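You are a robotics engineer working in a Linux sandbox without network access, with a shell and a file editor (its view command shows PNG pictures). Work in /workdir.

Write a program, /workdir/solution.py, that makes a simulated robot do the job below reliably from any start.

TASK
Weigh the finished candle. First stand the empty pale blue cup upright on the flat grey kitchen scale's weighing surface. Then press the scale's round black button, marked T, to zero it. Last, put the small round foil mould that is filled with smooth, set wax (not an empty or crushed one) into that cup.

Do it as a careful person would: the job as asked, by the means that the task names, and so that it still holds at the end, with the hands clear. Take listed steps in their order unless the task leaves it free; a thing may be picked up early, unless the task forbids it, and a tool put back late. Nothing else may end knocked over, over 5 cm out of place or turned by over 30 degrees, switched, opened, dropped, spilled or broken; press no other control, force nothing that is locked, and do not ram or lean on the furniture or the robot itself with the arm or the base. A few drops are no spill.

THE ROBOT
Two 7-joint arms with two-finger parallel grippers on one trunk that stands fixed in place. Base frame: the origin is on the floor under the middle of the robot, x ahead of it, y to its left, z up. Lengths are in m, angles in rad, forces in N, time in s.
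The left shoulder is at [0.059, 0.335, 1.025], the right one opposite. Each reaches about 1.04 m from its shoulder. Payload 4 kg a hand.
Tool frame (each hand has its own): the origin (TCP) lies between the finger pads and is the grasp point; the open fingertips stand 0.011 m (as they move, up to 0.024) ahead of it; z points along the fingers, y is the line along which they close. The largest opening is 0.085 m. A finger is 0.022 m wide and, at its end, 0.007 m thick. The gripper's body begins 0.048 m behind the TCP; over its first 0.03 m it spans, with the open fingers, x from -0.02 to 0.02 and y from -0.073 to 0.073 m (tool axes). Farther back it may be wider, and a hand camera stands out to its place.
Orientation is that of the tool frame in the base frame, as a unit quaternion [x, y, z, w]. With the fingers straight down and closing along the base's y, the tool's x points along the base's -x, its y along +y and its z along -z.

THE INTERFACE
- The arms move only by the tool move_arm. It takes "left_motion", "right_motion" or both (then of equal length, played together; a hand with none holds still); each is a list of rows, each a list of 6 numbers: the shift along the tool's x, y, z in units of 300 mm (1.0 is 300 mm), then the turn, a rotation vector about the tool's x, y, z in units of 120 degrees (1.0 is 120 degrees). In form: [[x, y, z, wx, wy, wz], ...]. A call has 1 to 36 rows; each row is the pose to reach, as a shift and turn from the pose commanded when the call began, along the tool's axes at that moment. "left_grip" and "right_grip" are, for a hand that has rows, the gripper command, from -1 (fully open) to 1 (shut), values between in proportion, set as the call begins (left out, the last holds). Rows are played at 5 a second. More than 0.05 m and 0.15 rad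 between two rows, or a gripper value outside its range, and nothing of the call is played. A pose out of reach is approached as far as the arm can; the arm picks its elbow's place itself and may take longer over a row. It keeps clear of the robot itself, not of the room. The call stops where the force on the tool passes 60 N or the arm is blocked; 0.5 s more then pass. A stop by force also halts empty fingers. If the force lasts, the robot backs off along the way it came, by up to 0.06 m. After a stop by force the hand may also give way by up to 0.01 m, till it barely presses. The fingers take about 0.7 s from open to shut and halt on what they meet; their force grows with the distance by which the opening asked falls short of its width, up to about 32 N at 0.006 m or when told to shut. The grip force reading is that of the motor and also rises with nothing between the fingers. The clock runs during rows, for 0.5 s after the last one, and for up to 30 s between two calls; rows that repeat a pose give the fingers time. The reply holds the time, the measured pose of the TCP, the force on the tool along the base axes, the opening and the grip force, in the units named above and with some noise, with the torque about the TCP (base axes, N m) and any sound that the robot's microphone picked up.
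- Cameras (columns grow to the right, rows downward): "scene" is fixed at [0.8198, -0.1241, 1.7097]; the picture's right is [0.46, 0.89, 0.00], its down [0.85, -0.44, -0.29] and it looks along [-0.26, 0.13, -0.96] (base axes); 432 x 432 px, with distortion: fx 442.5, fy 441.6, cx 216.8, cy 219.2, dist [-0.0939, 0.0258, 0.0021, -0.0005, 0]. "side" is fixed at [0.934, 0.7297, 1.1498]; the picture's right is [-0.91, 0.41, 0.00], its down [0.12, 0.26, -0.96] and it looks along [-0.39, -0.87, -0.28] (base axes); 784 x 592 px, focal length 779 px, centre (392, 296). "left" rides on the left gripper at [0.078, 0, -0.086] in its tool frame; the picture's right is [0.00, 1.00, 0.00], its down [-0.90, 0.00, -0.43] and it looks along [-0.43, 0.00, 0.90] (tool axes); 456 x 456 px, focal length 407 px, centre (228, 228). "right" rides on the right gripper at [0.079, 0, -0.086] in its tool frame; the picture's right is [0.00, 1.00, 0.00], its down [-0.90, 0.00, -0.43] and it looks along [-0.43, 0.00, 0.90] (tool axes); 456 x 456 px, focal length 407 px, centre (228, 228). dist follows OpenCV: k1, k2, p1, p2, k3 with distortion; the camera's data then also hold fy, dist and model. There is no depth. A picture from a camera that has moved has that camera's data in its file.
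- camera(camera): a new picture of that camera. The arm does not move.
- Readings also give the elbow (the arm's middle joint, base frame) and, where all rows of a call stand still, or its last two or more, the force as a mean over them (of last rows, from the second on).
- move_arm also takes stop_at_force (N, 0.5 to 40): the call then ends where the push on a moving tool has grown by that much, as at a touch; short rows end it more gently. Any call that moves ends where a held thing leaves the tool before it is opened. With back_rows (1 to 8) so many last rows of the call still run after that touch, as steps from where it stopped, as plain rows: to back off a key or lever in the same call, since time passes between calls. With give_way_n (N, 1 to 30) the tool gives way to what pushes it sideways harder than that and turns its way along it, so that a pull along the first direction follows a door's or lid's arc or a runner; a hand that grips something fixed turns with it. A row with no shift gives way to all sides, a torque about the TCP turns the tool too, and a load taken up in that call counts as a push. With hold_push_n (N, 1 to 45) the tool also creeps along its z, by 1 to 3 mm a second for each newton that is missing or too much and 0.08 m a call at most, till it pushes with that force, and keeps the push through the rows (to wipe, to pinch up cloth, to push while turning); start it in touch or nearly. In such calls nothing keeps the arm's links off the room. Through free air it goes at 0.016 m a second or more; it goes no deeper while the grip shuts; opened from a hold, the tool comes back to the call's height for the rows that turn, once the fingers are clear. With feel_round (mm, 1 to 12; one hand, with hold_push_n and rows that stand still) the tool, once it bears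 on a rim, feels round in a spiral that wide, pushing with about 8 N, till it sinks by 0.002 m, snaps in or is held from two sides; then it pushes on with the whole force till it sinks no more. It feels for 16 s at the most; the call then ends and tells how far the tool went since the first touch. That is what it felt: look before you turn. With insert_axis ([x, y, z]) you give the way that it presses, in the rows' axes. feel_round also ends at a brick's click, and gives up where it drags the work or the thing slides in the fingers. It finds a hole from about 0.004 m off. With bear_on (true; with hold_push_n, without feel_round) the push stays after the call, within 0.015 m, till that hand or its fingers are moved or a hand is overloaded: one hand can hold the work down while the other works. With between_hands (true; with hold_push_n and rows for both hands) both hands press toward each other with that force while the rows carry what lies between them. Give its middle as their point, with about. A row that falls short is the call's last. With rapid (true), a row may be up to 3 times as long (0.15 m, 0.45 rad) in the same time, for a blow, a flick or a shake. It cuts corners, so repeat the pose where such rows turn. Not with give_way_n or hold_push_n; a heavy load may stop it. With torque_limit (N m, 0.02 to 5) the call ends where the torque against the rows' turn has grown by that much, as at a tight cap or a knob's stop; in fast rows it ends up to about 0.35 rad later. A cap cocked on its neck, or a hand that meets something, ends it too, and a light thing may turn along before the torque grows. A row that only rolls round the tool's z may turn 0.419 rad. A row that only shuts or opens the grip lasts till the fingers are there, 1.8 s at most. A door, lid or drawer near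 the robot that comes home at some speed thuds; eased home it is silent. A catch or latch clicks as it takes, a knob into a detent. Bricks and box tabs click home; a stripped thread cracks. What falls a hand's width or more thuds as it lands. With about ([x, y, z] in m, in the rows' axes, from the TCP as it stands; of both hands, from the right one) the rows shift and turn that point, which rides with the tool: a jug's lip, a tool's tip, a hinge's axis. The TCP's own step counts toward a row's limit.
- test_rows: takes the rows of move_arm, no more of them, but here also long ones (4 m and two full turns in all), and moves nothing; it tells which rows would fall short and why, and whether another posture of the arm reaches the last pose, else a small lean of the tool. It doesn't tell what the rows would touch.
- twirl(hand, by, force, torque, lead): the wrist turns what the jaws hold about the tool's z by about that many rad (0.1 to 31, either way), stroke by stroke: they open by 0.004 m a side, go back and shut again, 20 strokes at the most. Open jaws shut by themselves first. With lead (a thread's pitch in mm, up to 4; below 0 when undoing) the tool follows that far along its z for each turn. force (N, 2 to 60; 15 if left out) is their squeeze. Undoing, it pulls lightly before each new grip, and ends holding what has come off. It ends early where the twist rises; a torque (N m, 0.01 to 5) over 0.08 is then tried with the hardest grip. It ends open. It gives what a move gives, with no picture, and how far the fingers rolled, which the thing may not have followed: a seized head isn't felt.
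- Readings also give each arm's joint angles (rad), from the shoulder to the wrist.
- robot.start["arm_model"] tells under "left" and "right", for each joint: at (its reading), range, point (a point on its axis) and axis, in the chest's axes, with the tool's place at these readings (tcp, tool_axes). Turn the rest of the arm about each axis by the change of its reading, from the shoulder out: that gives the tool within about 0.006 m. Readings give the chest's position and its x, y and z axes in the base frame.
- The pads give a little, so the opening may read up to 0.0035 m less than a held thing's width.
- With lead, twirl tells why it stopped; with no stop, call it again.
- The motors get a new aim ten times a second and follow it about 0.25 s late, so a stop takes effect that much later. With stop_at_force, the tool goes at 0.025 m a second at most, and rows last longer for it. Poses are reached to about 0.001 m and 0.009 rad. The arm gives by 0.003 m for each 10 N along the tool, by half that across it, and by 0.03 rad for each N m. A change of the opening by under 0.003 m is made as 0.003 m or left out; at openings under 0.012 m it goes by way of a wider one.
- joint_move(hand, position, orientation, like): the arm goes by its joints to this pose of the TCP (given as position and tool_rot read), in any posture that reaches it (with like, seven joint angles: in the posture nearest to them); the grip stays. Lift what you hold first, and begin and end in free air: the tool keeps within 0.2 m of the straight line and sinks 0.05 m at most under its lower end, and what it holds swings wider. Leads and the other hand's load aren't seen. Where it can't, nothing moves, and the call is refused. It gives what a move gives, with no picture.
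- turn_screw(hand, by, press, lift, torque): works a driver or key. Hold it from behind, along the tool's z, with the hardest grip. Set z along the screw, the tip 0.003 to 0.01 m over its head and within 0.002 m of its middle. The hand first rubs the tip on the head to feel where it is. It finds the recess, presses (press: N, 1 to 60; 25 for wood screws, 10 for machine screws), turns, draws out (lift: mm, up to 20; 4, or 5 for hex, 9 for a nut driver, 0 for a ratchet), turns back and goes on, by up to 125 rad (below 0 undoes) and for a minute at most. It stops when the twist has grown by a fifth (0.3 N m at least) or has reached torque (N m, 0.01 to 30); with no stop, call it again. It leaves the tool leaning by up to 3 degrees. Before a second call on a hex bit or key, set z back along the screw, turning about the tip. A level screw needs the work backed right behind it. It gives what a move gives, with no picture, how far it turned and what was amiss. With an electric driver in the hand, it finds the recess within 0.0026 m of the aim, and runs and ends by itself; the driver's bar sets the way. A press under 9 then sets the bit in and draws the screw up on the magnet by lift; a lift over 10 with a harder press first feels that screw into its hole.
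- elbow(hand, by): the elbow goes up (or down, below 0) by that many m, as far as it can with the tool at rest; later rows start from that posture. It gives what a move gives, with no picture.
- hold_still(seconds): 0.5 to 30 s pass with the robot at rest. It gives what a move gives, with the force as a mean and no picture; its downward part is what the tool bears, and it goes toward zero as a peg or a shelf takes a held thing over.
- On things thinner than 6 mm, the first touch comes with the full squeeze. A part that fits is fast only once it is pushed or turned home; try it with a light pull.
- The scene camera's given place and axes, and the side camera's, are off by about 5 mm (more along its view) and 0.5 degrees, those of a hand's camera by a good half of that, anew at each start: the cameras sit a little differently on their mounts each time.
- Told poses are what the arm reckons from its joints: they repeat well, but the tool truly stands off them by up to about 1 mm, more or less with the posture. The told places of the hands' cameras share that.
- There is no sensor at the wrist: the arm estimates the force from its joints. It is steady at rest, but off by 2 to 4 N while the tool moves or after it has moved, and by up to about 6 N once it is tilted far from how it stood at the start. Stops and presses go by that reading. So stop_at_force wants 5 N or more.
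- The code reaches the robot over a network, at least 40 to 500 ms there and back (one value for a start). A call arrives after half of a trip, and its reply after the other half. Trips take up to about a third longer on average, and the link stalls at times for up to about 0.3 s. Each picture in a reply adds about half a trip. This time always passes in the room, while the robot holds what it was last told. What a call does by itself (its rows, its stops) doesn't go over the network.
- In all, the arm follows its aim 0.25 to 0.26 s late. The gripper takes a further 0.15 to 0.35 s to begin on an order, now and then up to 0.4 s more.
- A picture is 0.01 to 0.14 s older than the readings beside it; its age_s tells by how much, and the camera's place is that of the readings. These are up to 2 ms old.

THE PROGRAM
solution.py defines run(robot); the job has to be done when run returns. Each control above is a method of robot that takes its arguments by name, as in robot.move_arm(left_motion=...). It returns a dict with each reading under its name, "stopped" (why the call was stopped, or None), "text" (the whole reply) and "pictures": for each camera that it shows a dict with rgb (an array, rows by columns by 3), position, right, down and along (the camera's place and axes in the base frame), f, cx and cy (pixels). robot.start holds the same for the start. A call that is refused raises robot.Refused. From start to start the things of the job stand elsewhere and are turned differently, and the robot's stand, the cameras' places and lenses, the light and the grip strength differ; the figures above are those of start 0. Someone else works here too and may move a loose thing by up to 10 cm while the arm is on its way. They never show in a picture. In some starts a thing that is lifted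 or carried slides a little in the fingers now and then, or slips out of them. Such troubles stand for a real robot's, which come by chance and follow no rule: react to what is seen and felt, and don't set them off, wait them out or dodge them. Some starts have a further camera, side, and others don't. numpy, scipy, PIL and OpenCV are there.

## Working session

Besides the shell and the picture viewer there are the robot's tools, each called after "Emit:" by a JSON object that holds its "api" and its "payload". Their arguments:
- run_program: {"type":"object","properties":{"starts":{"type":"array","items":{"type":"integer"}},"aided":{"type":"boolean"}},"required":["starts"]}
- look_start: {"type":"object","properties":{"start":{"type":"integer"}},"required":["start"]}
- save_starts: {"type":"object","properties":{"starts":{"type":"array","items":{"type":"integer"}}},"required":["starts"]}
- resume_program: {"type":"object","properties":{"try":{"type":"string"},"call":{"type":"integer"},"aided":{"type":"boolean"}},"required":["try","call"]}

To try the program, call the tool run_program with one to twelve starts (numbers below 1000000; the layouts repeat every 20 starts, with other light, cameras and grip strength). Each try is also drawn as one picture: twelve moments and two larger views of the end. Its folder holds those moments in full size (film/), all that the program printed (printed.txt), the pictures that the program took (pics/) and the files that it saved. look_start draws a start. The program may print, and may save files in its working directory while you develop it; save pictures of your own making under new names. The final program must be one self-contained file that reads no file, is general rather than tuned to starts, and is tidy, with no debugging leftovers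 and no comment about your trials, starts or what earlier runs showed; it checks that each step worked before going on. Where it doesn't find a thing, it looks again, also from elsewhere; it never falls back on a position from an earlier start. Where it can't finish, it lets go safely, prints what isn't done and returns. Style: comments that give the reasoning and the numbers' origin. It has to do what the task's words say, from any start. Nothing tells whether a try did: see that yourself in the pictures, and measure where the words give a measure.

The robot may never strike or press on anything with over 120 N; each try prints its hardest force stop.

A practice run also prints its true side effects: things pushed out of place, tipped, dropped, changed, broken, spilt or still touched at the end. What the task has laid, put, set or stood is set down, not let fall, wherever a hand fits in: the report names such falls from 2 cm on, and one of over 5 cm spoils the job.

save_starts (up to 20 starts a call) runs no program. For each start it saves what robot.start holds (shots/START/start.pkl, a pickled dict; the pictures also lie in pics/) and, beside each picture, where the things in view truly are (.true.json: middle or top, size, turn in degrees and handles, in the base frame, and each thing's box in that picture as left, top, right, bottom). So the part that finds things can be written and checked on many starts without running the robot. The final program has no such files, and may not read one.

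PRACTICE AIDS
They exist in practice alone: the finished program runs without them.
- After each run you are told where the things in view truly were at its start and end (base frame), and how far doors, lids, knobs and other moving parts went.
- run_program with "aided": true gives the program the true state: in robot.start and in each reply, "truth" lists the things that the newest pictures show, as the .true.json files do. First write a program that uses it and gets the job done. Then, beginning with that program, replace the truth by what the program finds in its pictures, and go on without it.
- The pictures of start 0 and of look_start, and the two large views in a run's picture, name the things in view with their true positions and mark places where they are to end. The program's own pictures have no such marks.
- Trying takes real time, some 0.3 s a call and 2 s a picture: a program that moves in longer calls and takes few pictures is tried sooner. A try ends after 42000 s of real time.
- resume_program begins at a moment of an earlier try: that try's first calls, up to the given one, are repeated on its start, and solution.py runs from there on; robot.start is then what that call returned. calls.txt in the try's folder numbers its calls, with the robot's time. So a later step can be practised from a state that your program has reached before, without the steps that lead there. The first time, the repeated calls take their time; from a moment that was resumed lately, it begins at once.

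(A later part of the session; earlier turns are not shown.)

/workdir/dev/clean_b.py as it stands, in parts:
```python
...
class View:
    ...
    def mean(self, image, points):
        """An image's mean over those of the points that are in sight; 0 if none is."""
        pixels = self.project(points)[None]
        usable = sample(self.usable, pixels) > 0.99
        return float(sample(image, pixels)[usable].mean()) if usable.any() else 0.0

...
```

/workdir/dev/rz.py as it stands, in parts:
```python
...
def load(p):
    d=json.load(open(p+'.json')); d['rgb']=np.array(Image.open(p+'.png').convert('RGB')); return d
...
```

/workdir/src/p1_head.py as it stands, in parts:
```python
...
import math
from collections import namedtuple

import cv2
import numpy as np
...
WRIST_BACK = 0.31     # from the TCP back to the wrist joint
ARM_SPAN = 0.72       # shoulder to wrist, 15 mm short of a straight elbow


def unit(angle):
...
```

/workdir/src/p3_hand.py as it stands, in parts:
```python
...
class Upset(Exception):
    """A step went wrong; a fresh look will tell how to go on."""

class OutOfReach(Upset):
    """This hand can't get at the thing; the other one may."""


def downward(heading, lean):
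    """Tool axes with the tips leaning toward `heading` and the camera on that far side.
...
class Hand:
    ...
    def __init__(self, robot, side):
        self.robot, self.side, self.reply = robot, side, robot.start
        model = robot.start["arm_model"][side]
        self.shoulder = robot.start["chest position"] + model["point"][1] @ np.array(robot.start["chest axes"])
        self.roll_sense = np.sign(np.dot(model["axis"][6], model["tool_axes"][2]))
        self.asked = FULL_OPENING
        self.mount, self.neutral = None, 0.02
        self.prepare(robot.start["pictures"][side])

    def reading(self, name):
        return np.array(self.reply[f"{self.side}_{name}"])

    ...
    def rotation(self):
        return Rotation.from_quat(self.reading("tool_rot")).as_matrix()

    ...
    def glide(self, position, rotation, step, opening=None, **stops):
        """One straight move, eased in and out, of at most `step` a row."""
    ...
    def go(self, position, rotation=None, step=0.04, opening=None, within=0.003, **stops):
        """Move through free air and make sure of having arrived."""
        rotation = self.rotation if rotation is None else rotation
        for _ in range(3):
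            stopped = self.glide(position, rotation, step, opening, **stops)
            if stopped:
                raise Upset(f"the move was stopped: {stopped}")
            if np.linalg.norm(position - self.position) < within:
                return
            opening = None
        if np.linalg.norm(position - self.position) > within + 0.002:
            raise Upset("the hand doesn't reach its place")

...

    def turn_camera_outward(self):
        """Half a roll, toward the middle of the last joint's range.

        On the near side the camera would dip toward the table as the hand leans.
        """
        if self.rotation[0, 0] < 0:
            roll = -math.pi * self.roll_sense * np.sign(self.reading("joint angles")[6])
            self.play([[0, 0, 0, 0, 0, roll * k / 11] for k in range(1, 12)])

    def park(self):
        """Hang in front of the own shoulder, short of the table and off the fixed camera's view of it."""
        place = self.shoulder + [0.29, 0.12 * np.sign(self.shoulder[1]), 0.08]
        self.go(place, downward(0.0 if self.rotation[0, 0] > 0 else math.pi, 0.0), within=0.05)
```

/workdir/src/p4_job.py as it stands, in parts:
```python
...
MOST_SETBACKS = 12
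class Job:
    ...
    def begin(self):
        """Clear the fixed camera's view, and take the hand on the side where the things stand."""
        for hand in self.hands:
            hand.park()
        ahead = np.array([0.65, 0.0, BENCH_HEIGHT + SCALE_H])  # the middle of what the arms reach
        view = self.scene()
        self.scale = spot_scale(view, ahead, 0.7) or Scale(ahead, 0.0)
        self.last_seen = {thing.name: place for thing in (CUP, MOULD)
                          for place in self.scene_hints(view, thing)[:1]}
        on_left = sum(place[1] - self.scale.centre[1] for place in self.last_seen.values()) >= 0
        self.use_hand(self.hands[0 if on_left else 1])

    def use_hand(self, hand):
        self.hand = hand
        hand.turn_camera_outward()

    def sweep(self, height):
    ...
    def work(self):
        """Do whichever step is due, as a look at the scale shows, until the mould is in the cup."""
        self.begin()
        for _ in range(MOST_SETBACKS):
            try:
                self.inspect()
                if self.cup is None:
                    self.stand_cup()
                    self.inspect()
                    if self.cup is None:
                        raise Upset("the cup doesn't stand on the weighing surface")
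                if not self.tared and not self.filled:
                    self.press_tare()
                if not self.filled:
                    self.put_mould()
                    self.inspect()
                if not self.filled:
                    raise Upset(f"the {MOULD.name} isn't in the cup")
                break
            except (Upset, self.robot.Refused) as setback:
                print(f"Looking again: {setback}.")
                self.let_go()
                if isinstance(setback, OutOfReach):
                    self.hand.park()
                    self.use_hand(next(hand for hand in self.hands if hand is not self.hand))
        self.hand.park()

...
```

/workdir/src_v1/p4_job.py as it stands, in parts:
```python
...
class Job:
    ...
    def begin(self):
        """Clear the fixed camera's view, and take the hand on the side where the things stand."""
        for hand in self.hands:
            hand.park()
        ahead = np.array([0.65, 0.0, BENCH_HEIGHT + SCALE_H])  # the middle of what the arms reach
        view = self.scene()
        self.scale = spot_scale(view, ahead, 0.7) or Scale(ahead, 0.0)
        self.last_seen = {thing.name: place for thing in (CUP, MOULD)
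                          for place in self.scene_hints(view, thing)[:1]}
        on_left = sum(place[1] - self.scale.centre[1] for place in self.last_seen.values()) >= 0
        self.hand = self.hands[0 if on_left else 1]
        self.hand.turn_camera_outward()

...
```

```bash
cd /workdir && python - <<'E'
import pickle,numpy as np,glob,os
np.set_printoptions(linewidth=200,suppress=True,precision=2)
S={}
for p in glob.glob('shots/*/start.pkl'):
    s=pickle.load(open(p,'rb')); S[int(p.split('/')[1])]=s
print(len(S))
for side in ('left','right'):
    J=np.array([s[side+'_joint angles'] for s in S.values()]); P=np.array([s[side+'_position'] for s in S.values()])
    print(side); print(np.percentile(J,[0,5,25,50,75,95,100],axis=0)); print(np.percentile(P,[0,50,100],axis=0))
print('by layout')
for L in range(20):
    J=np.array([s['left_joint angles'] for k,s in S.items() if k%20==L]); P=np.array([s['left_position'] for k,s in S.items() if k%20==L])
    print(L,len(J),J.mean(0),J.std(0).max().round(2),P.mean(0),P.std(0).max().round(3))
print('logs')
for p in sorted(glob.glob('runs/03*/log.pkl')+glob.glob('runs/025*/log.pkl')):
    log=pickle.load(open(p,'rb')); J=np.array([r['left_joint angles'] for t,k,r in log if 'left_joint angles' in r])
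    w=[r['left_joint angles'] for t,k,r in log if t.startswith('inspect') and 'left_joint angles' in r][0]
    print(p[5:-8],J[0],np.array(w),'margin',(np.array([3.054,2.199,3.054,2.531,3.054,2.042,3.054])-np.abs(J[4:]).max(0)), sum('out of reach' in r.get('text','') for t,k,r in log))
E
```

```text
140
left
[[-0.97 -0.79 -1.84  1.26 -0.49  1.32 -2.94]
 [-0.78 -0.65 -1.48  1.36 -0.36  1.37 -2.71]
 [-0.43  0.16 -0.83  1.43  0.06  1.44  2.33]
 [-0.15  0.31 -0.51  1.47  0.16  1.51  2.64]
 [ 0.07  0.41 -0.22  1.53  0.44  1.59  2.78]
 [ 2.25  0.54  1.47  1.59  0.67  1.71  2.87]
 [ 2.47  0.73  1.68  1.69  0.8   1.81  3.03]]
[[0.29 0.14 1.04]
 [0.45 0.25 1.09]
 [0.53 0.59 1.14]]
right
[[-0.5   0.14 -1.19  1.13 -0.    1.35  2.35]
 [-0.38  0.23 -1.    1.22  0.01  1.37  2.36]
 [-0.05  0.3  -0.7   1.29  0.13  1.43  2.46]
 [ 0.08  0.34 -0.57  1.36  0.17  1.5   2.48]
 [ 0.32  0.39 -0.36  1.42  0.21  1.57  2.52]
 [ 0.66  0.52 -0.04  1.49  0.36  1.62  2.57]
 [ 0.78  0.56  0.01  1.52  0.51  1.64  2.64]]
[[ 0.36 -0.25  1.04]
 [ 0.44 -0.13  1.09]
 [ 0.51 -0.01  1.15]]
by layout
0 7 [-0.26  0.35 -0.85  1.47  0.25  1.48  2.56] 0.42 [0.44 0.2  1.08] 0.034
1 7 [0.69 0.09 0.5  1.55 0.13 1.52 0.25] 2.62 [0.44 0.32 1.08] 0.056
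2 7 [ 0.11  0.19 -0.43  1.51  0.27  1.52  2.61] 0.93 [0.43 0.24 1.09] 0.044
3 7 [0.51 0.04 0.18 1.5  0.2  1.54 1.91] 1.89 [0.44 0.29 1.09] 0.048
4 7 [-0.24  0.32 -0.7   1.45  0.2   1.46  2.69] 0.24 [0.45 0.22 1.08] 0.038
5 7 [0.69 0.11 0.39 1.5  0.18 1.52 1.04] 2.41 [0.46 0.29 1.08] 0.037
6 7 [-0.43  0.42 -1.    1.45  0.36  1.56  2.6 ] 0.55 [0.45 0.26 1.09] 0.047
7 7 [ 0.11  0.16 -0.3   1.49  0.25  1.45  2.73] 0.86 [0.46 0.26 1.07] 0.028
8 7 [ 0.23  0.11 -0.08  1.54  0.12  1.52  1.95] 1.88 [0.42 0.28 1.1 ] 0.052
9 7 [-0.3   0.29 -0.76  1.47  0.2   1.5   2.69] 0.43 [0.44 0.24 1.1 ] 0.038
10 7 [ 0.25  0.15 -0.28  1.44  0.26  1.49  2.63] 0.92 [0.46 0.22 1.08] 0.042
11 7 [-0.1   0.22 -0.59  1.45  0.4   1.55  2.69] 1.01 [0.47 0.3  1.08] 0.04
12 7 [-0.02  0.25 -0.71  1.44  0.37  1.59  2.48] 0.96 [0.44 0.23 1.1 ] 0.044
13 7 [ 0.2   0.3  -0.2   1.46  0.21  1.57  0.96] 2.32 [0.46 0.28 1.08] 0.057
14 7 [-0.26  0.3  -0.71  1.49  0.22  1.48  2.69] 0.33 [0.44 0.24 1.09] 0.043
15 7 [-0.37  0.23 -0.63  1.46  0.15  1.54  1.99] 1.76 [0.41 0.28 1.11] 0.126
16 7 [ 0.18  0.15 -0.11  1.49  0.19  1.5   1.94] 1.93 [0.45 0.29 1.08] 0.035
17 7 [ 0.59  0.32  1.08  1.45 -0.27  1.57 -2.67] 0.46 [0.45 0.39 1.11] 0.041
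18 7 [-0.29  0.31 -0.83  1.48  0.23  1.48  2.6 ] 0.32 [0.43 0.21 1.09] 0.032
19 7 [0.33 0.11 0.05 1.47 0.08 1.54 1.96] 1.85 [0.44 0.26 1.1 ] 0.063
logs
025_start0 [-0.2   0.39 -0.64  1.41  0.23  1.41  2.71] [ 0.38  0.92 -0.72  0.64  0.64  1.28 -0.21] margin [1.97 0.88 2.32 0.87 2.22 0.58 2.42] 0
025_start112 [ 2.45 -0.78  1.45  1.5   0.78  1.7   2.23] [ 0.77  0.8   0.65  0.86 -0.55  1.17  0.25] margin [2.   1.05 2.01 0.52 2.1  0.57 2.15] 0
025_start113 [-0.63  0.46 -1.23  1.36  0.43  1.61  2.6 ] [ 0.2   0.76 -0.83  1.06  0.69  1.1  -0.37] margin [1.93 1.12 2.2  0.36 2.   0.57 2.04] 0
025_start114 [-0.9   0.08 -0.02  1.5   0.    1.56 -2.26] [ 0.33  0.8  -0.46  0.82  0.4   1.15 -0.18] margin [2.42 1.05 2.56 0.65 2.49 0.58 2.53] 0
025_start115 [-0.16  0.33 -0.46  1.52  0.15  1.32  2.83] [ 0.3   0.84 -0.81  0.89  0.71  1.18 -0.33] margin [1.36 1.06 1.37 0.72 2.14 0.47 2.47] 0
025_start116 [ 0.46  0.34  0.65  1.45 -0.2   1.43 -2.95] [ 0.65  0.77  0.42  0.82 -0.37  1.17  0.17] margin [2.24 1.06 2.25 0.55 2.39 0.57 2.44] 0
025_start118 [-0.14  0.48 -0.72  1.34  0.31  1.43  2.57] [ 0.32  0.81 -0.74  0.91  0.63  1.15 -0.29] margin [2.04 1.04 2.28 0.74 2.17 0.56 2.28] 0
025_start119 [-0.09  0.16 -0.51  1.4   0.08  1.6   2.73] [ 0.27  0.84 -0.73  0.79  0.64  1.22 -0.26] margin [2.   1.01 2.3  0.69 2.19 0.58 2.26] 0
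025_start12 [-0.72  0.45 -1.56  1.48  0.45  1.65  2.35] [ 0.25  0.84 -0.79  0.83  0.69  1.21 -0.29] margin [1.9  0.99 2.11 0.55 1.99 0.57 2.12] 0
025_start17 [ 0.02  0.22  0.38  1.49 -0.08  1.45 -2.78] [ 0.5   0.59  0.06  1.09 -0.05  1.02  0.03] margin [2.38 1.26 2.52 0.39 2.69 0.56 2.62] 0
025_start4 [-0.08  0.23 -0.59  1.46  0.12  1.49  2.63] [ 0.39  0.91 -0.71  0.57  0.63  1.32 -0.18] margin [2.01 0.93 2.25 0.75 2.17 0.56 2.29] 0
025_start6 [-0.82  0.58 -1.83  1.5   0.57  1.77  2.22] [ 0.16  0.76 -0.88  1.01  0.72  1.17 -0.38] margin [1.71 1.08 2.1  0.71 2.04 0.58 2.18] 0
030_start1004 [-0.2   0.25 -0.41  1.47  0.1   1.44  2.93] [ 0.38  0.91 -0.73  0.62  0.65  1.3  -0.21] margin [1.9  0.92 2.21 0.76 2.19 0.56 2.32] 0
030_start1007 [-0.13  0.25 -0.33  1.46  0.08  1.45  2.94] [ 0.25  0.84 -0.71  0.83  0.63  1.19 -0.27] margin [2.04 1.01 2.27 0.66 2.23 0.58 2.31] 0
030_start1032 [-0.5   0.45 -1.06  1.39  0.39  1.53  2.6 ] [ 0.3   0.88 -0.75  0.73  0.67  1.24 -0.26] margin [1.73 0.99 2.09 0.55 1.9  0.56 2.06] 0
030_start1040 [ 0.01  0.26 -0.55  1.39  0.13  1.53  2.59] [ 0.39  0.92 -0.72  0.58  0.65  1.33 -0.19] margin [2.01 0.89 2.33 0.88 2.24 0.57 2.44] 0
030_start1048 [-0.79  0.44 -1.31  1.45  0.42  1.57  2.65] [ 0.12  0.76 -0.8   0.98  0.66  1.16 -0.34] margin [1.88 1.07 2.22 0.53 2.01 0.58 2.05] 0
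030_start1062 [ 0.09  0.1  -0.22  1.48  0.02  1.57  2.83] [ 0.25  0.75 -0.73  0.97  0.6   1.15 -0.29] margin [2.07 1.12 2.28 0.54 2.07 0.57 2.11] 0
030_start1079 [-0.04  0.14 -0.42  1.44  0.06  1.57  2.77] [ 0.26  0.84 -0.77  0.78  0.67  1.25 -0.26] margin [1.91 1.   2.25 0.69 2.15 0.57 2.24] 0
030_start115 [-0.16  0.33 -0.46  1.52  0.15  1.32  2.83] [ 0.32  0.81 -0.77  0.88  0.65  1.19 -0.29] margin [2.01 1.04 2.29 0.89 2.2  0.57 2.51] 0
031_start120 [-0.04  0.25 -0.6   1.4   0.14  1.53  2.6 ] [ 0.34  0.87 -0.7   0.72  0.61  1.23 -0.23] margin [2.07 0.93 2.36 0.88 2.28 0.58 2.49] 0
031_start121 [-0.97  0.61 -1.68  1.52  0.62  1.67  2.48] [ 0.19  0.73 -0.86  0.99  0.68  1.2  -0.36] margin [1.82 1.11 2.19 0.45 1.99 0.58 2.  ] 0
031_start122 [-0.93  0.1  -0.06  1.67  0.01  1.37 -2.27] [ 0.27  0.67 -0.55  1.11  0.44  1.02 -0.26] margin [2.41 1.16 2.5  0.55 2.42 0.57 2.45] 0
031_start123 [-0.23  0.21 -0.72  1.47  0.14  1.52  2.65] [ 0.19  0.75 -0.82  1.02  0.67  1.13 -0.35] margin [1.88 1.12 2.2  0.74 2.08 0.56 2.24] 0
031_start124 [-0.26  0.36 -0.95  1.53  0.29  1.4   2.44] [ 0.44  0.97 -0.71  0.44  0.66  1.39 -0.15] margin [2.   0.93 2.24 0.76 2.17 0.57 2.29] 0
031_start125 [-0.13  0.32 -0.43  1.46  0.13  1.4   2.84] [ 0.22  0.74 -0.76  1.02  0.62  1.13 -0.33] margin [1.92 1.12 2.23 0.45 2.07 0.56 2.13] 0
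031_start126 [-0.75  0.44 -1.29  1.43  0.42  1.58  2.64] [ 0.2   0.75 -0.83  0.97  0.67  1.19 -0.34] margin [1.93 1.11 2.18 0.7  2.12 0.57 2.26] 0
031_start127 [-0.18  0.24 -0.34  1.59  0.08  1.32  2.97] [ 0.25  0.84 -0.72  0.83  0.62  1.19 -0.27] margin [2.06 1.01 2.28 0.65 2.24 0.57 2.33] 0
031_start128 [ 2.15 -0.69  1.28  1.49  0.68  1.82  2.38] [ 0.76  0.75  0.77  0.9  -0.62  1.22  0.29] margin [2.11 1.09 1.91 0.51 1.88 0.58 1.92] 0
031_start129 [-0.45  0.17 -0.89  1.51  0.13  1.52  2.71] [ 0.32  0.8  -0.8   0.89  0.68  1.2  -0.31] margin [1.99 1.06 2.17 0.51 2.14 0.57 2.18] 0
031_start130 [-0.42  0.37 -0.82  1.51  0.28  1.38  2.73] [ 0.31  0.82 -0.79  0.94  0.68  1.15 -0.32] margin [1.92 1.05 2.18 0.45 1.96 0.57 1.96] 0
031_start131 [-0.76  0.51 -1.34  1.53  0.5   1.5   2.56] [ 0.19  0.76 -0.8   1.04  0.66  1.1  -0.36] margin [1.89 1.11 2.25 0.88 2.14 0.57 2.39] 0
032_start124 [-0.26  0.36 -0.95  1.53  0.29  1.4   2.44] [ 0.44  0.96 -0.7   0.45  0.64  1.38 -0.15] margin [2.61 0.95 2.24 0.75 2.17 0.66 2.29] 0
032_start128 [ 2.15 -0.69  1.28  1.49  0.68  1.82  2.38] [ 0.75  0.77  0.76  0.87 -0.62  1.23  0.28] margin [2.3  1.11 2.24 1.29 2.18 0.81 2.52] 0
032_start129 [-0.45  0.17 -0.89  1.51  0.13  1.52  2.71] [ 0.33  0.8  -0.77  0.89  0.65  1.2  -0.3 ] margin [2.48 1.07 2.16 0.51 2.13 0.85 2.18] 0
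033_start124 [-0.26  0.36 -0.95  1.53  0.29  1.4   2.44] [ 0.44  0.97 -0.71  0.44  0.66  1.39 -0.15] margin [1.97 0.92 2.23 0.74 2.15 0.56 2.28] 0
033_start129 [-0.45  0.17 -0.89  1.51  0.13  1.52  2.71] [ 0.32  0.81 -0.8   0.89  0.66  1.2  -0.3 ] margin [2.04 1.06 2.18 0.51 2.12 0.57 2.16] 0
036_start2017 [ 1.    0.3   1.34  1.49 -0.29  1.58 -2.81] [ 3.03 -0.94  1.7   1.18  1.18  1.33 -0.59] margin [-0.01  0.83  1.17  0.37  1.26  0.24  1.63] 6
```

```bash
cd /workdir && mkdir -p src_v4 && cp src/*.py src_v4/ && python - <<'E'
import pickle,numpy as np,glob,os
np.set_printoptions(linewidth=200,suppress=True,precision=2)
S={int(p.split('/')[1]):pickle.load(open(p,'rb')) for p in glob.glob('shots/*/start.pkl')}
for k,s in sorted(S.items(), key=lambda ks:-ks[1]['left_joint angles'][0])[:26]: print(k,s['left_joint angles'],s['left_position'])
print()
for k,s in sorted(S.items(), key=lambda ks:ks[1]['left_joint angles'][2])[:4]: print(k,s['left_joint angles'],s['left_position'])
print()
for k,s in sorted(S.items(), key=lambda ks:ks[1]['left_position'][0])[:4]: print(k,s['left_joint angles'],s['left_position'])
E
python - <<'E'
p='/workdir/src/p3_hand.py'; s=open(p).read()
a=s.index("    def turn_camera_outward(self):")
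s=s[:a]+'''    def park(self):
        """Hang in front of the own shoulder, short of the table and off the fixed camera's view of it.

        Straight moves can wind the shoulder up to a joint's end. Here the upper arm
        stands upright, so a move by the joints unwinds it with the hand hardly stirring.
        It also rolls the camera to the far side, where it rises as the hand leans.
        """
        place = self.shoulder + [0.29, 0.12 * np.sign(self.shoulder[1]), 0.08]
        self.glide(place, downward(0.0 if self.rotation[0, 0] > 0 else math.pi, 0.0), 0.04)
        self.reply = self.robot.joint_move(
            hand=self.side, position=place.tolist(), like=EASY_POSTURE,
            orientation=Rotation.from_matrix(downward(0.0, 0.0)).as_quat().tolist())


'''
s=s.replace('''        self.roll_sense = np.sign(np.dot(model["axis"][6], model["tool_axes"][2]))
''','')
s=s.replace('''class OutOfReach(Upset):
''','''class FellShort(Upset):
    """The arm didn't get there; from another posture it may."""


class OutOfReach(Upset):
''')
s=s.replace('''raise Upset("the hand doesn't reach its place")''','''raise FellShort("the hand doesn't reach its place")''')
open(p,'w').write(s)
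p='/workdir/src/p1_head.py'; s=open(p).read()
s=s.replace('''ARM_SPAN = 0.72       # shoulder to wrist, 15 mm short of a straight elbow
''','''ARM_SPAN = 0.72       # shoulder to wrist, 15 mm short of a straight elbow
EASY_POSTURE = [0.0, 0.3, 0.0, 1.6, 0.0, 1.4, 0.0]  # elbow up, rolling joints in mid-range
''')
open(p,'w').write(s)
p='/workdir/src/p4_job.py'; s=open(p).read()
s=s.replace('''        self.use_hand(self.hands[0 if on_left else 1])

    def use_hand(self, hand):
        self.hand = hand
        hand.turn_camera_outward()
''','''        self.hand = self.hands[0 if on_left else 1]
''')
s=s.replace('''                if isinstance(setback, OutOfReach):
                    self.hand.park()
                    self.use_hand(next(hand for hand in self.hands if hand is not self.hand))
''','''                if isinstance(setback, (FellShort, OutOfReach)):
                    self.hand.park()
                if isinstance(setback, OutOfReach):
                    self.hand = next(hand for hand in self.hands if hand is not self.hand)
''')
open(p,'w').write(s)
E
cat > dev/x_park.py <<'E'
def run(robot):
    job = Job(robot)
    for h in job.hands:
        j0 = h.reading("joint angles")
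        place = h.shoulder + [0.29, 0.12 * np.sign(h.shoulder[1]), 0.08]
        h.glide(place, downward(0.0 if h.rotation[0, 0] > 0 else math.pi, 0.0), 0.04)
        j1, t = h.reading("joint angles"), h.reply["clock"]
        try:
            h.reply = robot.joint_move(hand=h.side, position=place.tolist(), like=EASY_POSTURE,
                orientation=Rotation.from_matrix(downward(0.0, 0.0)).as_quat().tolist())
        except robot.Refused as e:
            print('REFUSED', e)
        print(h.side[0], j0.round(1), j1.round(1), h.reading("joint angles").round(2), round(h.reply["clock"] - t, 1), np.linalg.norm(h.position - place).round(4), h.reply["stopped"])
E
cat src/p1_head.py src/p2_vision.py src/p3_hand.py src/p4_job.py dev/x_park.py > solution.py
```

```text
1010 [2.473, -0.77, 1.513, 1.518, 0.773, 1.648, 2.234] [0.4829, 0.2494, 1.0506]
45 [2.36, -0.703, 1.534, 1.576, 0.702, 1.59, 2.321] [0.4683, 0.2762, 1.0507]
1011 [2.318, -0.787, 1.555, 1.379, 0.799, 1.714, 2.52] [0.5186, 0.3531, 1.0666]
1039 [2.283, -0.641, 1.482, 1.499, 0.646, 1.684, 2.403] [0.4564, 0.296, 1.0953]
1033 [2.276, -0.674, 1.164, 1.592, 0.628, 1.803, 2.1] [0.3829, 0.2541, 1.1239]
22 [2.269, -0.595, 1.292, 1.618, 0.574, 1.686, 2.183] [0.3917, 0.242, 1.107]
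1072 [2.262, -0.677, 1.157, 1.606, 0.628, 1.798, 2.098] [0.3813, 0.2566, 1.1211]
1023 [2.25, -0.534, 1.318, 1.548, 0.522, 1.717, 2.255] [0.3912, 0.2421, 1.1302]
36 [2.232, -0.719, 1.449, 1.662, 0.714, 1.583, 2.328] [0.4488, 0.3066, 1.0438]
1027 [2.213, -0.703, 1.473, 1.688, 0.702, 1.543, 2.349] [0.4468, 0.3101, 1.0358]
1 [2.199, -0.552, 1.295, 1.63, 0.532, 1.662, 2.246] [0.386, 0.2503, 1.1092]
1041 [2.197, -0.508, 1.681, 1.658, 0.513, 1.44, 2.564] [0.4468, 0.3104, 1.0486]
1008 [2.182, -0.646, 1.122, 1.597, 0.593, 1.812, 2.15] [0.3717, 0.2706, 1.1337]
1043 [2.122, -0.623, 1.417, 1.585, 0.616, 1.648, 2.457] [0.4345, 0.3261, 1.0892]
1025 [2.103, -0.492, 1.255, 1.553, 0.471, 1.733, 2.334] [0.3773, 0.264, 1.1426]
1017 [1.082, 0.302, 1.545, 1.484, -0.304, 1.646, -2.705] [0.4191, 0.3465, 1.137]
1077 [1.054, 0.401, 1.588, 1.433, -0.403, 1.705, -2.66] [0.434, 0.3266, 1.14]
1005 [0.983, 0.367, 1.293, 1.52, -0.353, 1.52, -2.831] [0.4562, 0.2953, 1.0882]
1061 [0.855, 0.218, 1.07, 1.457, -0.19, 1.578, -2.939] [0.439, 0.32, 1.1263]
1037 [0.74, 0.342, 1.246, 1.426, -0.323, 1.599, -2.662] [0.4576, 0.3782, 1.1174]
13 [0.623, 0.487, 1.173, 1.403, -0.447, 1.538, -2.621] [0.5059, 0.3709, 1.0717]
57 [0.621, 0.412, 1.312, 1.337, -0.4, 1.682, -2.52] [0.4658, 0.4138, 1.1319]
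16 [0.614, 0.351, 1.038, 1.363, -0.3, 1.592, -2.752] [0.4813, 0.364, 1.1138]
25 [0.576, 0.445, 1.094, 1.325, -0.393, 1.597, -2.677] [0.5055, 0.3711, 1.0994]
1013 [0.562, 0.496, 0.949, 1.415, -0.4, 1.431, -2.758] [0.5282, 0.3383, 1.037]
1021 [0.552, 0.41, 1.065, 1.491, -0.36, 1.45, -2.621] [0.4861, 0.3963, 1.0593]

1002 [-0.831, 0.578, -1.838, 1.494, 0.567, 1.78, 2.218] [0.3818, 0.2565, 1.14]
6 [-0.822, 0.576, -1.827, 1.497, 0.567, 1.772, 2.217] [0.3829, 0.2541, 1.1377]
1009 [-0.805, 0.471, -1.646, 1.518, 0.471, 1.651, 2.332] [0.3917, 0.2411, 1.1211]
1001 [-0.969, 0.597, -1.628, 1.564, 0.599, 1.609, 2.496] [0.4285, 0.3343, 1.0821]

15 [-0.86, 0.084, -0.028, 1.545, 0.003, 1.513, -2.307] [0.2948, 0.5881, 1.1167]
1008 [2.182, -0.646, 1.122, 1.597, 0.593, 1.812, 2.15] [0.3717, 0.2706, 1.1337]
1025 [2.103, -0.492, 1.255, 1.553, 0.471, 1.733, 2.334] [0.3773, 0.264, 1.1426]
1072 [2.262, -0.677, 1.157, 1.606, 0.628, 1.798, 2.098] [0.3813, 0.2566, 1.1211]
```

Emit:
{"api": "run_program", "payload": {"starts": [1010,1011,1033,1041,1025,2017,1077,1002,15], "aided": true}}

```text
start 1010: the program ran to its end; ended at 23 s after 4 calls; force stops 0; side effects: none; picture: runs/037_start1010/film.png
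truly, at the start (base frame, m): weighing cup middle [0.749, 0.111, 0.794], turned 178.0 degrees; kitchen scale pan top [0.718, -0.1, 0.782], turned -90.0 degrees; kitchen scale tare button middle [0.614, -0.155, 0.783], slid to -0.0 (shut 0.0, open 0.002); wax-filled foil mould middle [0.53, 0.093, 0.771], turned 168.0 degrees; foil mould middle [0.614, 0.345, 0.767], turned 58.0 degrees; foil mould middle [0.691, 0.355, 0.767], turned -81.0 degrees; foil mould middle [0.689, 0.397, 0.767], turned -119.0 degrees; foil mould middle [0.727, 0.414, 0.767], turned 138.0 degrees; sponge middle [0.6, -0.33, 0.78]; foil mould middle [0.672, 0.505, 0.767], turned -69.0 degrees; foil mould middle [0.716, 0.491, 0.767], turned 56.0 degrees; tabbed wick middle [0.8, 0.38, 0.765], turned 155.0 degrees
truly, at the end (base frame, m): weighing cup middle [0.749, 0.111, 0.794], turned 178.0 degrees; kitchen scale pan top [0.718, -0.1, 0.782], turned -90.0 degrees; kitchen scale tare button middle [0.614, -0.155, 0.783], slid to -0.0 (shut 0.0, open 0.002); wax-filled foil mould middle [0.53, 0.093, 0.771], turned 168.0 degrees; sponge middle [0.6, -0.33, 0.78]; foil mould middle [0.614, 0.345, 0.767], turned 58.0 degrees; cooling tray middle [0.62, -0.57, 0.772], turned -94.0 degrees
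truly, parts that move: kitchen scale tare button slides from 0 (shut) to 2 (open) mm: -0 at the start, -0 to -0 on the way, -0 at the end
l [ 2.5 -0.8  1.5  1.5  0.8  1.6  2.2] [ 1.7 -0.8  1.   1.7  0.7  1.9  2.5] [-0.14  0.    0.24  1.67  0.    1.47  0.38] 7.2 0.0003 None
r [-0.4  0.2 -0.9  1.4  0.2  1.6  2.6] [-1.6  0.5 -1.8  1.6  0.5  1.6  3. ] [-0.63  0.01 -0.21  1.66  0.    1.47  0.42] 8.4 0.0004 None

start 1011: the program ran to its end; ended at 23 s after 4 calls; force stops 0; side effects: none; picture: runs/037_start1011/film.png
truly, at the start (base frame, m): weighing cup middle [0.711, 0.262, 0.794], turned -92.0 degrees; kitchen scale pan top [0.718, -0.05, 0.782], turned -90.0 degrees; kitchen scale tare button middle [0.614, -0.105, 0.783], slid to -0.0 (shut 0.0, open 0.002); wax-filled foil mould middle [0.712, 0.114, 0.771], turned 130.0 degrees; foil mould middle [0.614, 0.395, 0.767], turned 58.0 degrees; foil mould middle [0.691, 0.405, 0.767], turned -81.0 degrees; foil mould middle [0.689, 0.447, 0.767], turned -119.0 degrees; foil mould middle [0.727, 0.464, 0.767], turned 138.0 degrees; foil mould middle [0.672, 0.555, 0.767], turned -69.0 degrees; sponge middle [0.6, -0.28, 0.78]; foil mould middle [0.716, 0.541, 0.767], turned 56.0 degrees; foil mould middle [0.748, 0.5, 0.767], turned 19.0 degrees; foil mould middle [0.649, 0.601, 0.767], turned 129.0 degrees; tabbed wick middle [0.8, 0.43, 0.765], turned 155.0 degrees; foil mould middle [0.704, 0.581, 0.767], turned -87.0 degrees; steel spoon middle [0.529, 0.627, 0.769], turned -89.0 degrees
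truly, at the end (base frame, m): weighing cup middle [0.711, 0.262, 0.794], turned -92.0 degrees; kitchen scale pan top [0.718, -0.05, 0.782], turned -90.0 degrees; kitchen scale tare button middle [0.614, -0.105, 0.783], slid to -0.0 (shut 0.0, open 0.002); wax-filled foil mould middle [0.712, 0.114, 0.771], turned 130.0 degrees; foil mould middle [0.614, 0.395, 0.767], turned 58.0 degrees; steel spoon middle [0.529, 0.627, 0.769], turned -89.0 degrees; cooling tray middle [0.62, -0.52, 0.772], turned -94.0 degrees; sponge middle [0.6, -0.28, 0.78]
truly, parts that move: kitchen scale tare button slides from 0 (shut) to 2 (open) mm: -0 at the start, -0 to -0 on the way, -0 at the end
l [ 2.3 -0.8  1.6  1.4  0.8  1.7  2.5] [ 1.7 -0.7  1.1  1.7  0.7  1.8  2.6] [-0.12 -0.    0.26  1.67  0.    1.47  0.38] 7.2 0.0006 None
r [ 0.   0.3 -0.6  1.3  0.2  1.6  2.6] [-1.6  0.5 -1.8  1.6  0.5  1.6  2.9] [-0.52  0.01 -0.11  1.66 -0.    1.47  0.41] 8.2 0.0005 None

start 1033: the program ran to its end; ended at 23 s after 4 calls; force stops 0; side effects: none; picture: runs/037_start1033/film.png
truly, at the start (base frame, m): weighing cup middle [0.691, 0.214, 0.794], turned -127.0 degrees; kitchen scale pan top [0.718, -0.05, 0.782], turned -90.0 degrees; kitchen scale tare button middle [0.614, -0.105, 0.783], slid to -0.0 (shut 0.0, open 0.002); wax-filled foil mould middle [0.542, 0.196, 0.771], turned 74.0 degrees; sponge middle [0.6, -0.28, 0.78]; kitchen scale middle [0.7, -0.05, 0.773], turned -90.0 degrees; foil mould middle [0.614, 0.395, 0.767], turned 58.0 degrees
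truly, at the end (base frame, m): weighing cup middle [0.691, 0.214, 0.794], turned -127.0 degrees; kitchen scale pan top [0.718, -0.05, 0.782], turned -90.0 degrees; kitchen scale tare button middle [0.614, -0.105, 0.783], slid to -0.0 (shut 0.0, open 0.002); wax-filled foil mould middle [0.542, 0.196, 0.771], turned 74.0 degrees; foil mould middle [0.614, 0.395, 0.767], turned 58.0 degrees; steel spoon middle [0.529, 0.627, 0.769], turned -89.0 degrees; cooling tray middle [0.62, -0.52, 0.772], turned -94.0 degrees; sponge middle [0.6, -0.28, 0.78]
truly, parts that move: kitchen scale tare button slides from 0 (shut) to 2 (open) mm: -0 at the start, -0 to -0 on the way, -0 at the end
l [ 2.3 -0.7  1.2  1.6  0.6  1.8  2.1] [ 1.7 -0.8  1.   1.7  0.7  1.9  2.5] [-0.13  0.    0.25  1.67  0.    1.48  0.38] 6.9 0.0003 None
r [-0.   0.3 -0.7  1.5  0.2  1.4  2.5] [-1.6  0.4 -1.7  1.6  0.4  1.6  3. ] [-0.58  0.01 -0.17  1.66  0.    1.47  0.41] 8.3 0.0005 None

start 1041: the program ran to its end; ended at 24 s after 4 calls; force stops 0; side effects: none; picture: runs/037_start1041/film.png
truly, at the start (base frame, m): weighing cup middle [0.681, 0.292, 0.794], turned 6.0 degrees; kitchen scale pan top [0.718, -0.05, 0.782], turned -90.0 degrees; kitchen scale tare button middle [0.614, -0.105, 0.783], slid to -0.0 (shut 0.0, open 0.002); wax-filled foil mould middle [0.568, 0.192, 0.771], turned 153.0 degrees; foil mould middle [0.614, 0.395, 0.767], turned 58.0 degrees; foil mould middle [0.691, 0.405, 0.767], turned -81.0 degrees; foil mould middle [0.689, 0.447, 0.767], turned -119.0 degrees; sponge middle [0.6, -0.28, 0.78]; kitchen scale middle [0.7, -0.05, 0.773], turned -90.0 degrees; foil mould middle [0.727, 0.464, 0.767], turned 138.0 degrees; foil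 mould middle [0.672, 0.555, 0.767], turned -69.0 degrees
truly, at the end (base frame, m): weighing cup middle [0.681, 0.292, 0.794], turned 6.0 degrees; kitchen scale pan top [0.718, -0.05, 0.782], turned -90.0 degrees; kitchen scale tare button middle [0.614, -0.105, 0.783], slid to -0.0 (shut 0.0, open 0.002); wax-filled foil mould middle [0.568, 0.192, 0.771], turned 153.0 degrees; foil mould middle [0.614, 0.395, 0.767], turned 58.0 degrees; cooling tray middle [0.62, -0.52, 0.772], turned -94.0 degrees; sponge middle [0.6, -0.28, 0.78]
truly, parts that move: kitchen scale tare button slides from 0 (shut) to 2 (open) mm: -0 at the start, -0 to -0 on the way, -0 at the end
l [ 2.2 -0.5  1.7  1.7  0.5  1.4  2.6] [ 1.5 -0.6  1.2  1.7  0.5  1.7  2.8] [-0.06 -0.    0.32  1.67  0.    1.47  0.38] 7.8 0.0 None
r [ 0.3  0.4 -0.3  1.2  0.1  1.6  2.5] [-1.6  0.5 -1.8  1.6  0.5  1.6  2.9] [-0.61  0.02 -0.21  1.65  0.    1.48  0.4 ] 8.1 0.0003 None

start 1025: the program ran to its end; ended at 23 s after 4 calls; force stops 0; side effects: none; picture: runs/037_start1025/film.png
truly, at the start (base frame, m): weighing cup middle [0.642, 0.162, 0.794], turned 14.0 degrees; kitchen scale pan top [0.718, -0.05, 0.782], turned -90.0 degrees; kitchen scale tare button middle [0.614, -0.105, 0.783], slid to -0.0 (shut 0.0, open 0.002); wax-filled foil mould middle [0.586, 0.302, 0.771], turned 178.0 degrees; sponge middle [0.6, -0.28, 0.78]; kitchen scale middle [0.7, -0.05, 0.773], turned -90.0 degrees
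truly, at the end (base frame, m): weighing cup middle [0.642, 0.162, 0.794], turned 14.0 degrees; kitchen scale pan top [0.718, -0.05, 0.782], turned -90.0 degrees; kitchen scale tare button middle [0.614, -0.105, 0.783], slid to -0.0 (shut 0.0, open 0.002); wax-filled foil mould middle [0.586, 0.302, 0.771], turned 178.0 degrees; foil mould middle [0.614, 0.395, 0.767], turned 58.0 degrees; steel spoon middle [0.528, 0.628, 0.769], turned -89.0 degrees; cooling tray middle [0.62, -0.52, 0.772], turned -94.0 degrees; sponge middle [0.6, -0.28, 0.78]
truly, parts that move: kitchen scale tare button slides from 0 (shut) to 2 (open) mm: -0 at the start, -0 to -0 on the way, -0 at the end
l [ 2.1 -0.5  1.3  1.6  0.5  1.7  2.3] [ 1.7 -0.8  1.1  1.7  0.7  1.8  2.6] [-0.15  0.    0.24  1.66 -0.    1.47  0.39] 7.2 0.0004 None
r [ 0.   0.3 -0.6  1.4  0.2  1.5  2.5] [-1.6  0.5 -1.8  1.6  0.5  1.6  3. ] [-0.57  0.01 -0.16  1.66  0.01  1.47  0.41] 8.3 0.0004 None

start 2017: the program ran to its end; ended at 28 s after 4 calls; force stops 0; side effects: none; picture: runs/037_start2017/film.png
truly, at the start (base frame, m): weighing cup middle [0.557, 0.33, 0.794], turned -148.0 degrees; kitchen scale pan top [0.718, 0.0, 0.782], turned -90.0 degrees; kitchen scale tare button middle [0.614, -0.055, 0.783], slid to -0.0 (shut 0.0, open 0.002); wax-filled foil mould middle [0.652, 0.281, 0.771], turned 146.0 degrees; foil mould middle [0.614, 0.445, 0.767], turned 58.0 degrees
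truly, at the end (base frame, m): weighing cup middle [0.557, 0.33, 0.794], turned -148.0 degrees; kitchen scale pan top [0.718, 0.0, 0.782], turned -90.0 degrees; kitchen scale tare button middle [0.614, -0.055, 0.783], slid to -0.0 (shut 0.0, open 0.002); wax-filled foil mould middle [0.652, 0.281, 0.771], turned 146.0 degrees; foil mould middle [0.614, 0.445, 0.767], turned 58.0 degrees; cooling tray middle [0.62, -0.47, 0.772], turned -94.0 degrees
truly, parts that move: kitchen scale tare button slides from 0 (shut) to 2 (open) mm: -0 at the start, -0 to -0 on the way, -0 at the end
l [ 1.   0.3  1.3  1.5 -0.3  1.6 -2.8] [ 1.  -0.1  1.4  1.7  0.1  1.5 -2.8] [ 0.31 -0.    0.72  1.67  0.    1.47  0.4 ] 10.4 0.0005 None
r [ 0.7  0.3 -0.1  1.3  0.   1.6  2.4] [ 1.4 -0.5  1.3  1.7  0.5  1.6  3. ] [-0.09  0.    0.31  1.67  0.    1.47  0.4 ] 8.5 0.0004 None

start 1077: the program ran to its end; ended at 25 s after 4 calls; force stops 0; side effects: none; picture: runs/037_start1077/film.png
truly, at the start (base frame, m): weighing cup middle [0.557, 0.33, 0.794], turned -148.0 degrees; kitchen scale pan top [0.718, 0.0, 0.782], turned -90.0 degrees; kitchen scale tare button middle [0.614, -0.055, 0.783], slid to -0.0 (shut 0.0, open 0.002); wax-filled foil mould middle [0.652, 0.281, 0.771], turned 146.0 degrees; sponge middle [0.6, -0.23, 0.78]; kitchen scale middle [0.7, 0.0, 0.773], turned -90.0 degrees; foil mould middle [0.614, 0.445, 0.767], turned 58.0 degrees
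truly, at the end (base frame, m): weighing cup middle [0.557, 0.33, 0.794], turned -148.0 degrees; kitchen scale pan top [0.718, 0.0, 0.782], turned -90.0 degrees; kitchen scale tare button middle [0.614, -0.055, 0.783], slid to -0.0 (shut 0.0, open 0.002); wax-filled foil mould middle [0.652, 0.281, 0.771], turned 146.0 degrees; foil mould middle [0.614, 0.445, 0.767], turned 58.0 degrees; cooling tray middle [0.62, -0.47, 0.772], turned -94.0 degrees
truly, parts that move: kitchen scale tare button slides from 0 (shut) to 2 (open) mm: -0 at the start, -0 to -0 on the way, -0 at the end
l [ 1.1  0.4  1.6  1.4 -0.4  1.7 -2.7] [ 1.1  0.2  1.8  1.7 -0.2  1.5 -2.4] [ 0.03  0.01  0.44  1.66 -0.    1.48  0.41] 8.9 0.0004 None
r [ 0.4  0.4 -0.3  1.2  0.1  1.5  2.5] [-1.6  0.5 -1.8  1.6  0.5  1.6  2.9] [-0.6   0.02 -0.2   1.65  0.    1.47  0.4 ] 8.0 0.0005 None

start 1002: the program ran to its end; ended at 24 s after 4 calls; force stops 0; side effects: none; picture: runs/037_start1002/film.png
truly, at the start (base frame, m): weighing cup middle [0.783, 0.236, 0.794], turned 92.0 degrees; kitchen scale pan top [0.718, -0.05, 0.782], turned -90.0 degrees; kitchen scale tare button middle [0.614, -0.105, 0.783], slid to -0.0 (shut 0.0, open 0.002); wax-filled foil mould middle [0.543, 0.053, 0.771], turned 123.0 degrees; sponge middle [0.6, -0.28, 0.78]; kitchen scale middle [0.7, -0.05, 0.773], turned -90.0 degrees
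truly, at the end (base frame, m): weighing cup middle [0.783, 0.236, 0.794], turned 92.0 degrees; kitchen scale pan top [0.718, -0.05, 0.782], turned -90.0 degrees; kitchen scale tare button middle [0.614, -0.105, 0.783], slid to -0.0 (shut 0.0, open 0.002); wax-filled foil mould middle [0.543, 0.053, 0.771], turned 123.0 degrees; steel spoon middle [0.529, 0.627, 0.769], turned -89.0 degrees; foil mould middle [0.614, 0.395, 0.767], turned 58.0 degrees; cooling tray middle [0.62, -0.52, 0.772], turned -94.0 degrees; sponge middle [0.6, -0.28, 0.78]
truly, parts that move: kitchen scale tare button slides from 0 (shut) to 2 (open) mm: -0 at the start, -0 to -0 on the way, -0 at the end
l [-0.8  0.6 -1.8  1.5  0.6  1.8  2.2] [-1.4  0.8 -2.1  1.6  0.7  1.9  2.5] [-0.39  0.    0.03  1.67 -0.    1.48  0.42] 7.6 0.0004 None
r [ 0.1  0.3 -0.6  1.3  0.2  1.6  2.5] [-1.6  0.5 -1.8  1.6  0.5  1.6  3. ] [-0.49  0.01 -0.08  1.66  0.    1.48  0.4 ] 8.4 0.0005 None

start 15: the program ran to its end; ended at 25 s after 4 calls; force stops 0; side effects: none; picture: runs/037_start15/film.png
truly, at the start (base frame, m): weighing cup middle [0.746, 0.211, 0.794], turned -119.0 degrees; kitchen scale pan top [0.718, -0.1, 0.782], turned -90.0 degrees; kitchen scale tare button middle [0.614, -0.155, 0.783], slid to -0.0 (shut 0.0, open 0.002); wax-filled foil mould middle [0.804, 0.09, 0.771], turned -39.0 degrees; sponge middle [0.6, -0.33, 0.78]; kitchen scale middle [0.7, -0.1, 0.773], turned -90.0 degrees; hot plate knob middle [0.511, 0.705, 0.792], turned to 0.0 degrees (shut 0.0, open 240.0); steel spoon middle [0.529, 0.577, 0.769], turned -89.0 degrees; wax pan middle [0.581, 0.792, 0.858], turned 104.0 degrees
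truly, at the end (base frame, m): weighing cup middle [0.746, 0.211, 0.794], turned -119.0 degrees; kitchen scale pan top [0.718, -0.1, 0.782], turned -90.0 degrees; kitchen scale tare button middle [0.614, -0.155, 0.783], slid to -0.0 (shut 0.0, open 0.002); wax-filled foil mould middle [0.804, 0.09, 0.771], turned -39.0 degrees; steel spoon middle [0.529, 0.577, 0.769], turned -89.0 degrees; sponge middle [0.6, -0.33, 0.78]; hot plate knob middle [0.511, 0.705, 0.792], turned to 0.0 degrees (shut 0.0, open 240.0); foil mould middle [0.614, 0.345, 0.767], turned 58.0 degrees; cooling tray middle [0.62, -0.57, 0.772], turned -94.0 degrees
truly, parts that move: kitchen scale tare button slides from 0 (shut) to 2 (open) mm: -0 at the start, -0 to -0 on the way, -0 at the end; hot plate knob turns from 0 (shut) to 240 (open) degrees: 0 at the start, 0 to 0 on the way, 0 at the end
l [-0.9  0.1 -0.   1.5  0.   1.5 -2.3] [-0.6  0.  -0.2  1.7  0.   1.5 -2.7] [-0.57  0.   -0.16  1.67  0.    1.47  0.41] 9.7 0.0003 None
r [ 0.   0.4 -0.7  1.5  0.2  1.4  2.5] [-1.6  0.5 -1.8  1.6  0.5  1.6  3. ] [-0.56  0.01 -0.15  1.66  0.    1.47  0.41] 8.1 0.0004 None
```

```bash
cd /workdir && python - <<'E'
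p='/workdir/src/p3_hand.py'; s=open(p).read()
s=s.replace('''class FellShort(Upset):
    """The arm didn't get there; from another posture it may."""


class OutOfReach(Upset):
    """This hand can't get at the thing; the other one may."""
''','''class OutOfReach(Upset):
    """This arm can't get there as it stands; another posture or the other arm may."""
''')
s=s.replace('''raise FellShort("the hand doesn't reach its place")''','''raise OutOfReach(f"the {self.side} hand doesn't reach its place")''')
s=s.replace('''        self.glide(place, downward(0.0 if self.rotation[0, 0] > 0 else math.pi, 0.0), 0.04)
        self.reply = self.robot.joint_move(
            hand=self.side, position=place.tolist(), like=EASY_POSTURE,
            orientation=Rotation.from_matrix(downward(0.0, 0.0)).as_quat().tolist())
''','''        if self.glide(place, downward(0.0 if self.rotation[0, 0] > 0 else math.pi, 0.0), 0.04):
            raise Upset(f"the {self.side} hand's way back is blocked")
        with suppress(self.robot.Refused):  # the posture that it has will mostly do as well
            self.reply = self.robot.joint_move(
                hand=self.side, position=place.tolist(), like=EASY_POSTURE,
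                orientation=Rotation.from_matrix(downward(0.0, 0.0)).as_quat().tolist())
''')
open(p,'w').write(s)
p='/workdir/src/p1_head.py'; s=open(p).read()
s=s.replace("from collections import namedtuple\n","from collections import namedtuple\nfrom contextlib import suppress\n")
open(p,'w').write(s)
p='/workdir/src/p4_job.py'; s=open(p).read()
s=s.replace('''        on_left = sum(place[1] - self.scale.centre[1] for place in self.last_seen.values()) >= 0
        self.hand = self.hands[0 if on_left else 1]
''','''        if sum(place[1] - self.scale.centre[1] for place in self.last_seen.values()) < 0:
            self.hands.reverse()
        self.hand = self.hands[0]
''')
s=s.replace('''        self.begin()
        for _ in range(MOST_SETBACKS):
''','''        self.begin()
        shortfalls = 0
        for _ in range(MOST_SETBACKS):
''')
s=s.replace('''                if isinstance(setback, (FellShort, OutOfReach)):
                    self.hand.park()
                if isinstance(setback, OutOfReach):
                    self.hand = next(hand for hand in self.hands if hand is not self.hand)
''','''                if isinstance(setback, OutOfReach):
                    # Parking unwinds the arm, so each hand gets two goes before the other has its turn.
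                    self.hand.park()
                    shortfalls += 1
                    self.hand = self.hands[shortfalls // 2 % 2]
''')
open(p,'w').write(s)
E
diff <(cat src_v4/*.py) <(cat src/*.py); dev/mk.sh dev
cat > dev/marg.py <<'E'
import pickle,numpy as np,glob,sys
np.set_printoptions(linewidth=200,suppress=True,precision=2)
for p in sorted(sum((glob.glob(f'/workdir/runs/{a}*/log.pkl') for a in sys.argv[1:]),[])):
    log=pickle.load(open(p,'rb'))
    for side in ('left','right'):
        R=[r for t,k,r in log if side+'_motion' in k and 'park' not in t]
        if not R: continue
        J=np.array([r[side+'_joint angles'] for r in R]); E=np.array([r[side+'_elbow'] for r in R])
        print(p[14:-8],side[0],'margin',(np.array([3.054,2.199,3.054,2.531,3.054,2.042,3.054])-np.abs(J).max(0)),'j2min',J[:,1].min(),'j4min',J[:,3].min(),'elbow z',E[:,2].min(), sum('out of reach' in r.get('text','') for r in R))
E
```

```text
12a13
> from contextlib import suppress
44a46
> EASY_POSTURE = [0.0, 0.3, 0.0, 1.6, 0.0, 1.4, 0.0]  # elbow up, rolling joints in mid-range
505c507
<     """This hand can't get at the thing; the other one may."""
---
>     """This arm can't get there as it stands; another posture or the other arm may."""
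525d526
<         self.roll_sense = np.sign(np.dot(model["axis"][6], model["tool_axes"][2]))
605c606
<             raise Upset("the hand doesn't reach its place")
---
>             raise OutOfReach(f"the {self.side} hand doesn't reach its place")
638,639c639,640
<     def turn_camera_outward(self):
<         """Half a roll, toward the middle of the last joint's range.
---
>     def park(self):
>         """Hang in front of the own shoulder, short of the table and off the fixed camera's view of it.
641c642,644
<         On the near side the camera would dip toward the table as the hand leans.
---
>         Straight moves can wind the shoulder up to a joint's end. Here the upper arm
>         stands upright, so a move by the joints unwinds it with the hand hardly stirring.
>         It also rolls the camera to the far side, where it rises as the hand leans.
643,648d645
<         if self.rotation[0, 0] < 0:
<             roll = -math.pi * self.roll_sense * np.sign(self.reading("joint angles")[6])
<             self.play([[0, 0, 0, 0, 0, roll * k / 11] for k in range(1, 12)])
< 
<     def park(self):
<         """Hang in front of the own shoulder, short of the table and off the fixed camera's view of it."""
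650c647,652
<         self.go(place, downward(0.0 if self.rotation[0, 0] > 0 else math.pi, 0.0), within=0.05)
---
>         if self.glide(place, downward(0.0 if self.rotation[0, 0] > 0 else math.pi, 0.0), 0.04):
>             raise Upset(f"the {self.side} hand's way back is blocked")
>         with suppress(self.robot.Refused):  # the posture that it has will mostly do as well
>             self.reply = self.robot.joint_move(
>                 hand=self.side, position=place.tolist(), like=EASY_POSTURE,
>                 orientation=Rotation.from_matrix(downward(0.0, 0.0)).as_quat().tolist())
726,731c728,730
<         on_left = sum(place[1] - self.scale.centre[1] for place in self.last_seen.values()) >= 0
<         self.use_hand(self.hands[0 if on_left else 1])
< 
<     def use_hand(self, hand):
<         self.hand = hand
<         hand.turn_camera_outward()
---
>         if sum(place[1] - self.scale.centre[1] for place in self.last_seen.values()) < 0:
>             self.hands.reverse()
>         self.hand = self.hands[0]
1052a1052
>         shortfalls = 0
1072a1073
>                     # Parking unwinds the arm, so each hand gets two goes before the other has its turn.
1074c1075,1076
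<                     self.use_hand(next(hand for hand in self.hands if hand is not self.hand))
---
>                     shortfalls += 1
>                     self.hand = self.hands[shortfalls // 2 % 2]
1135 solution.py
```

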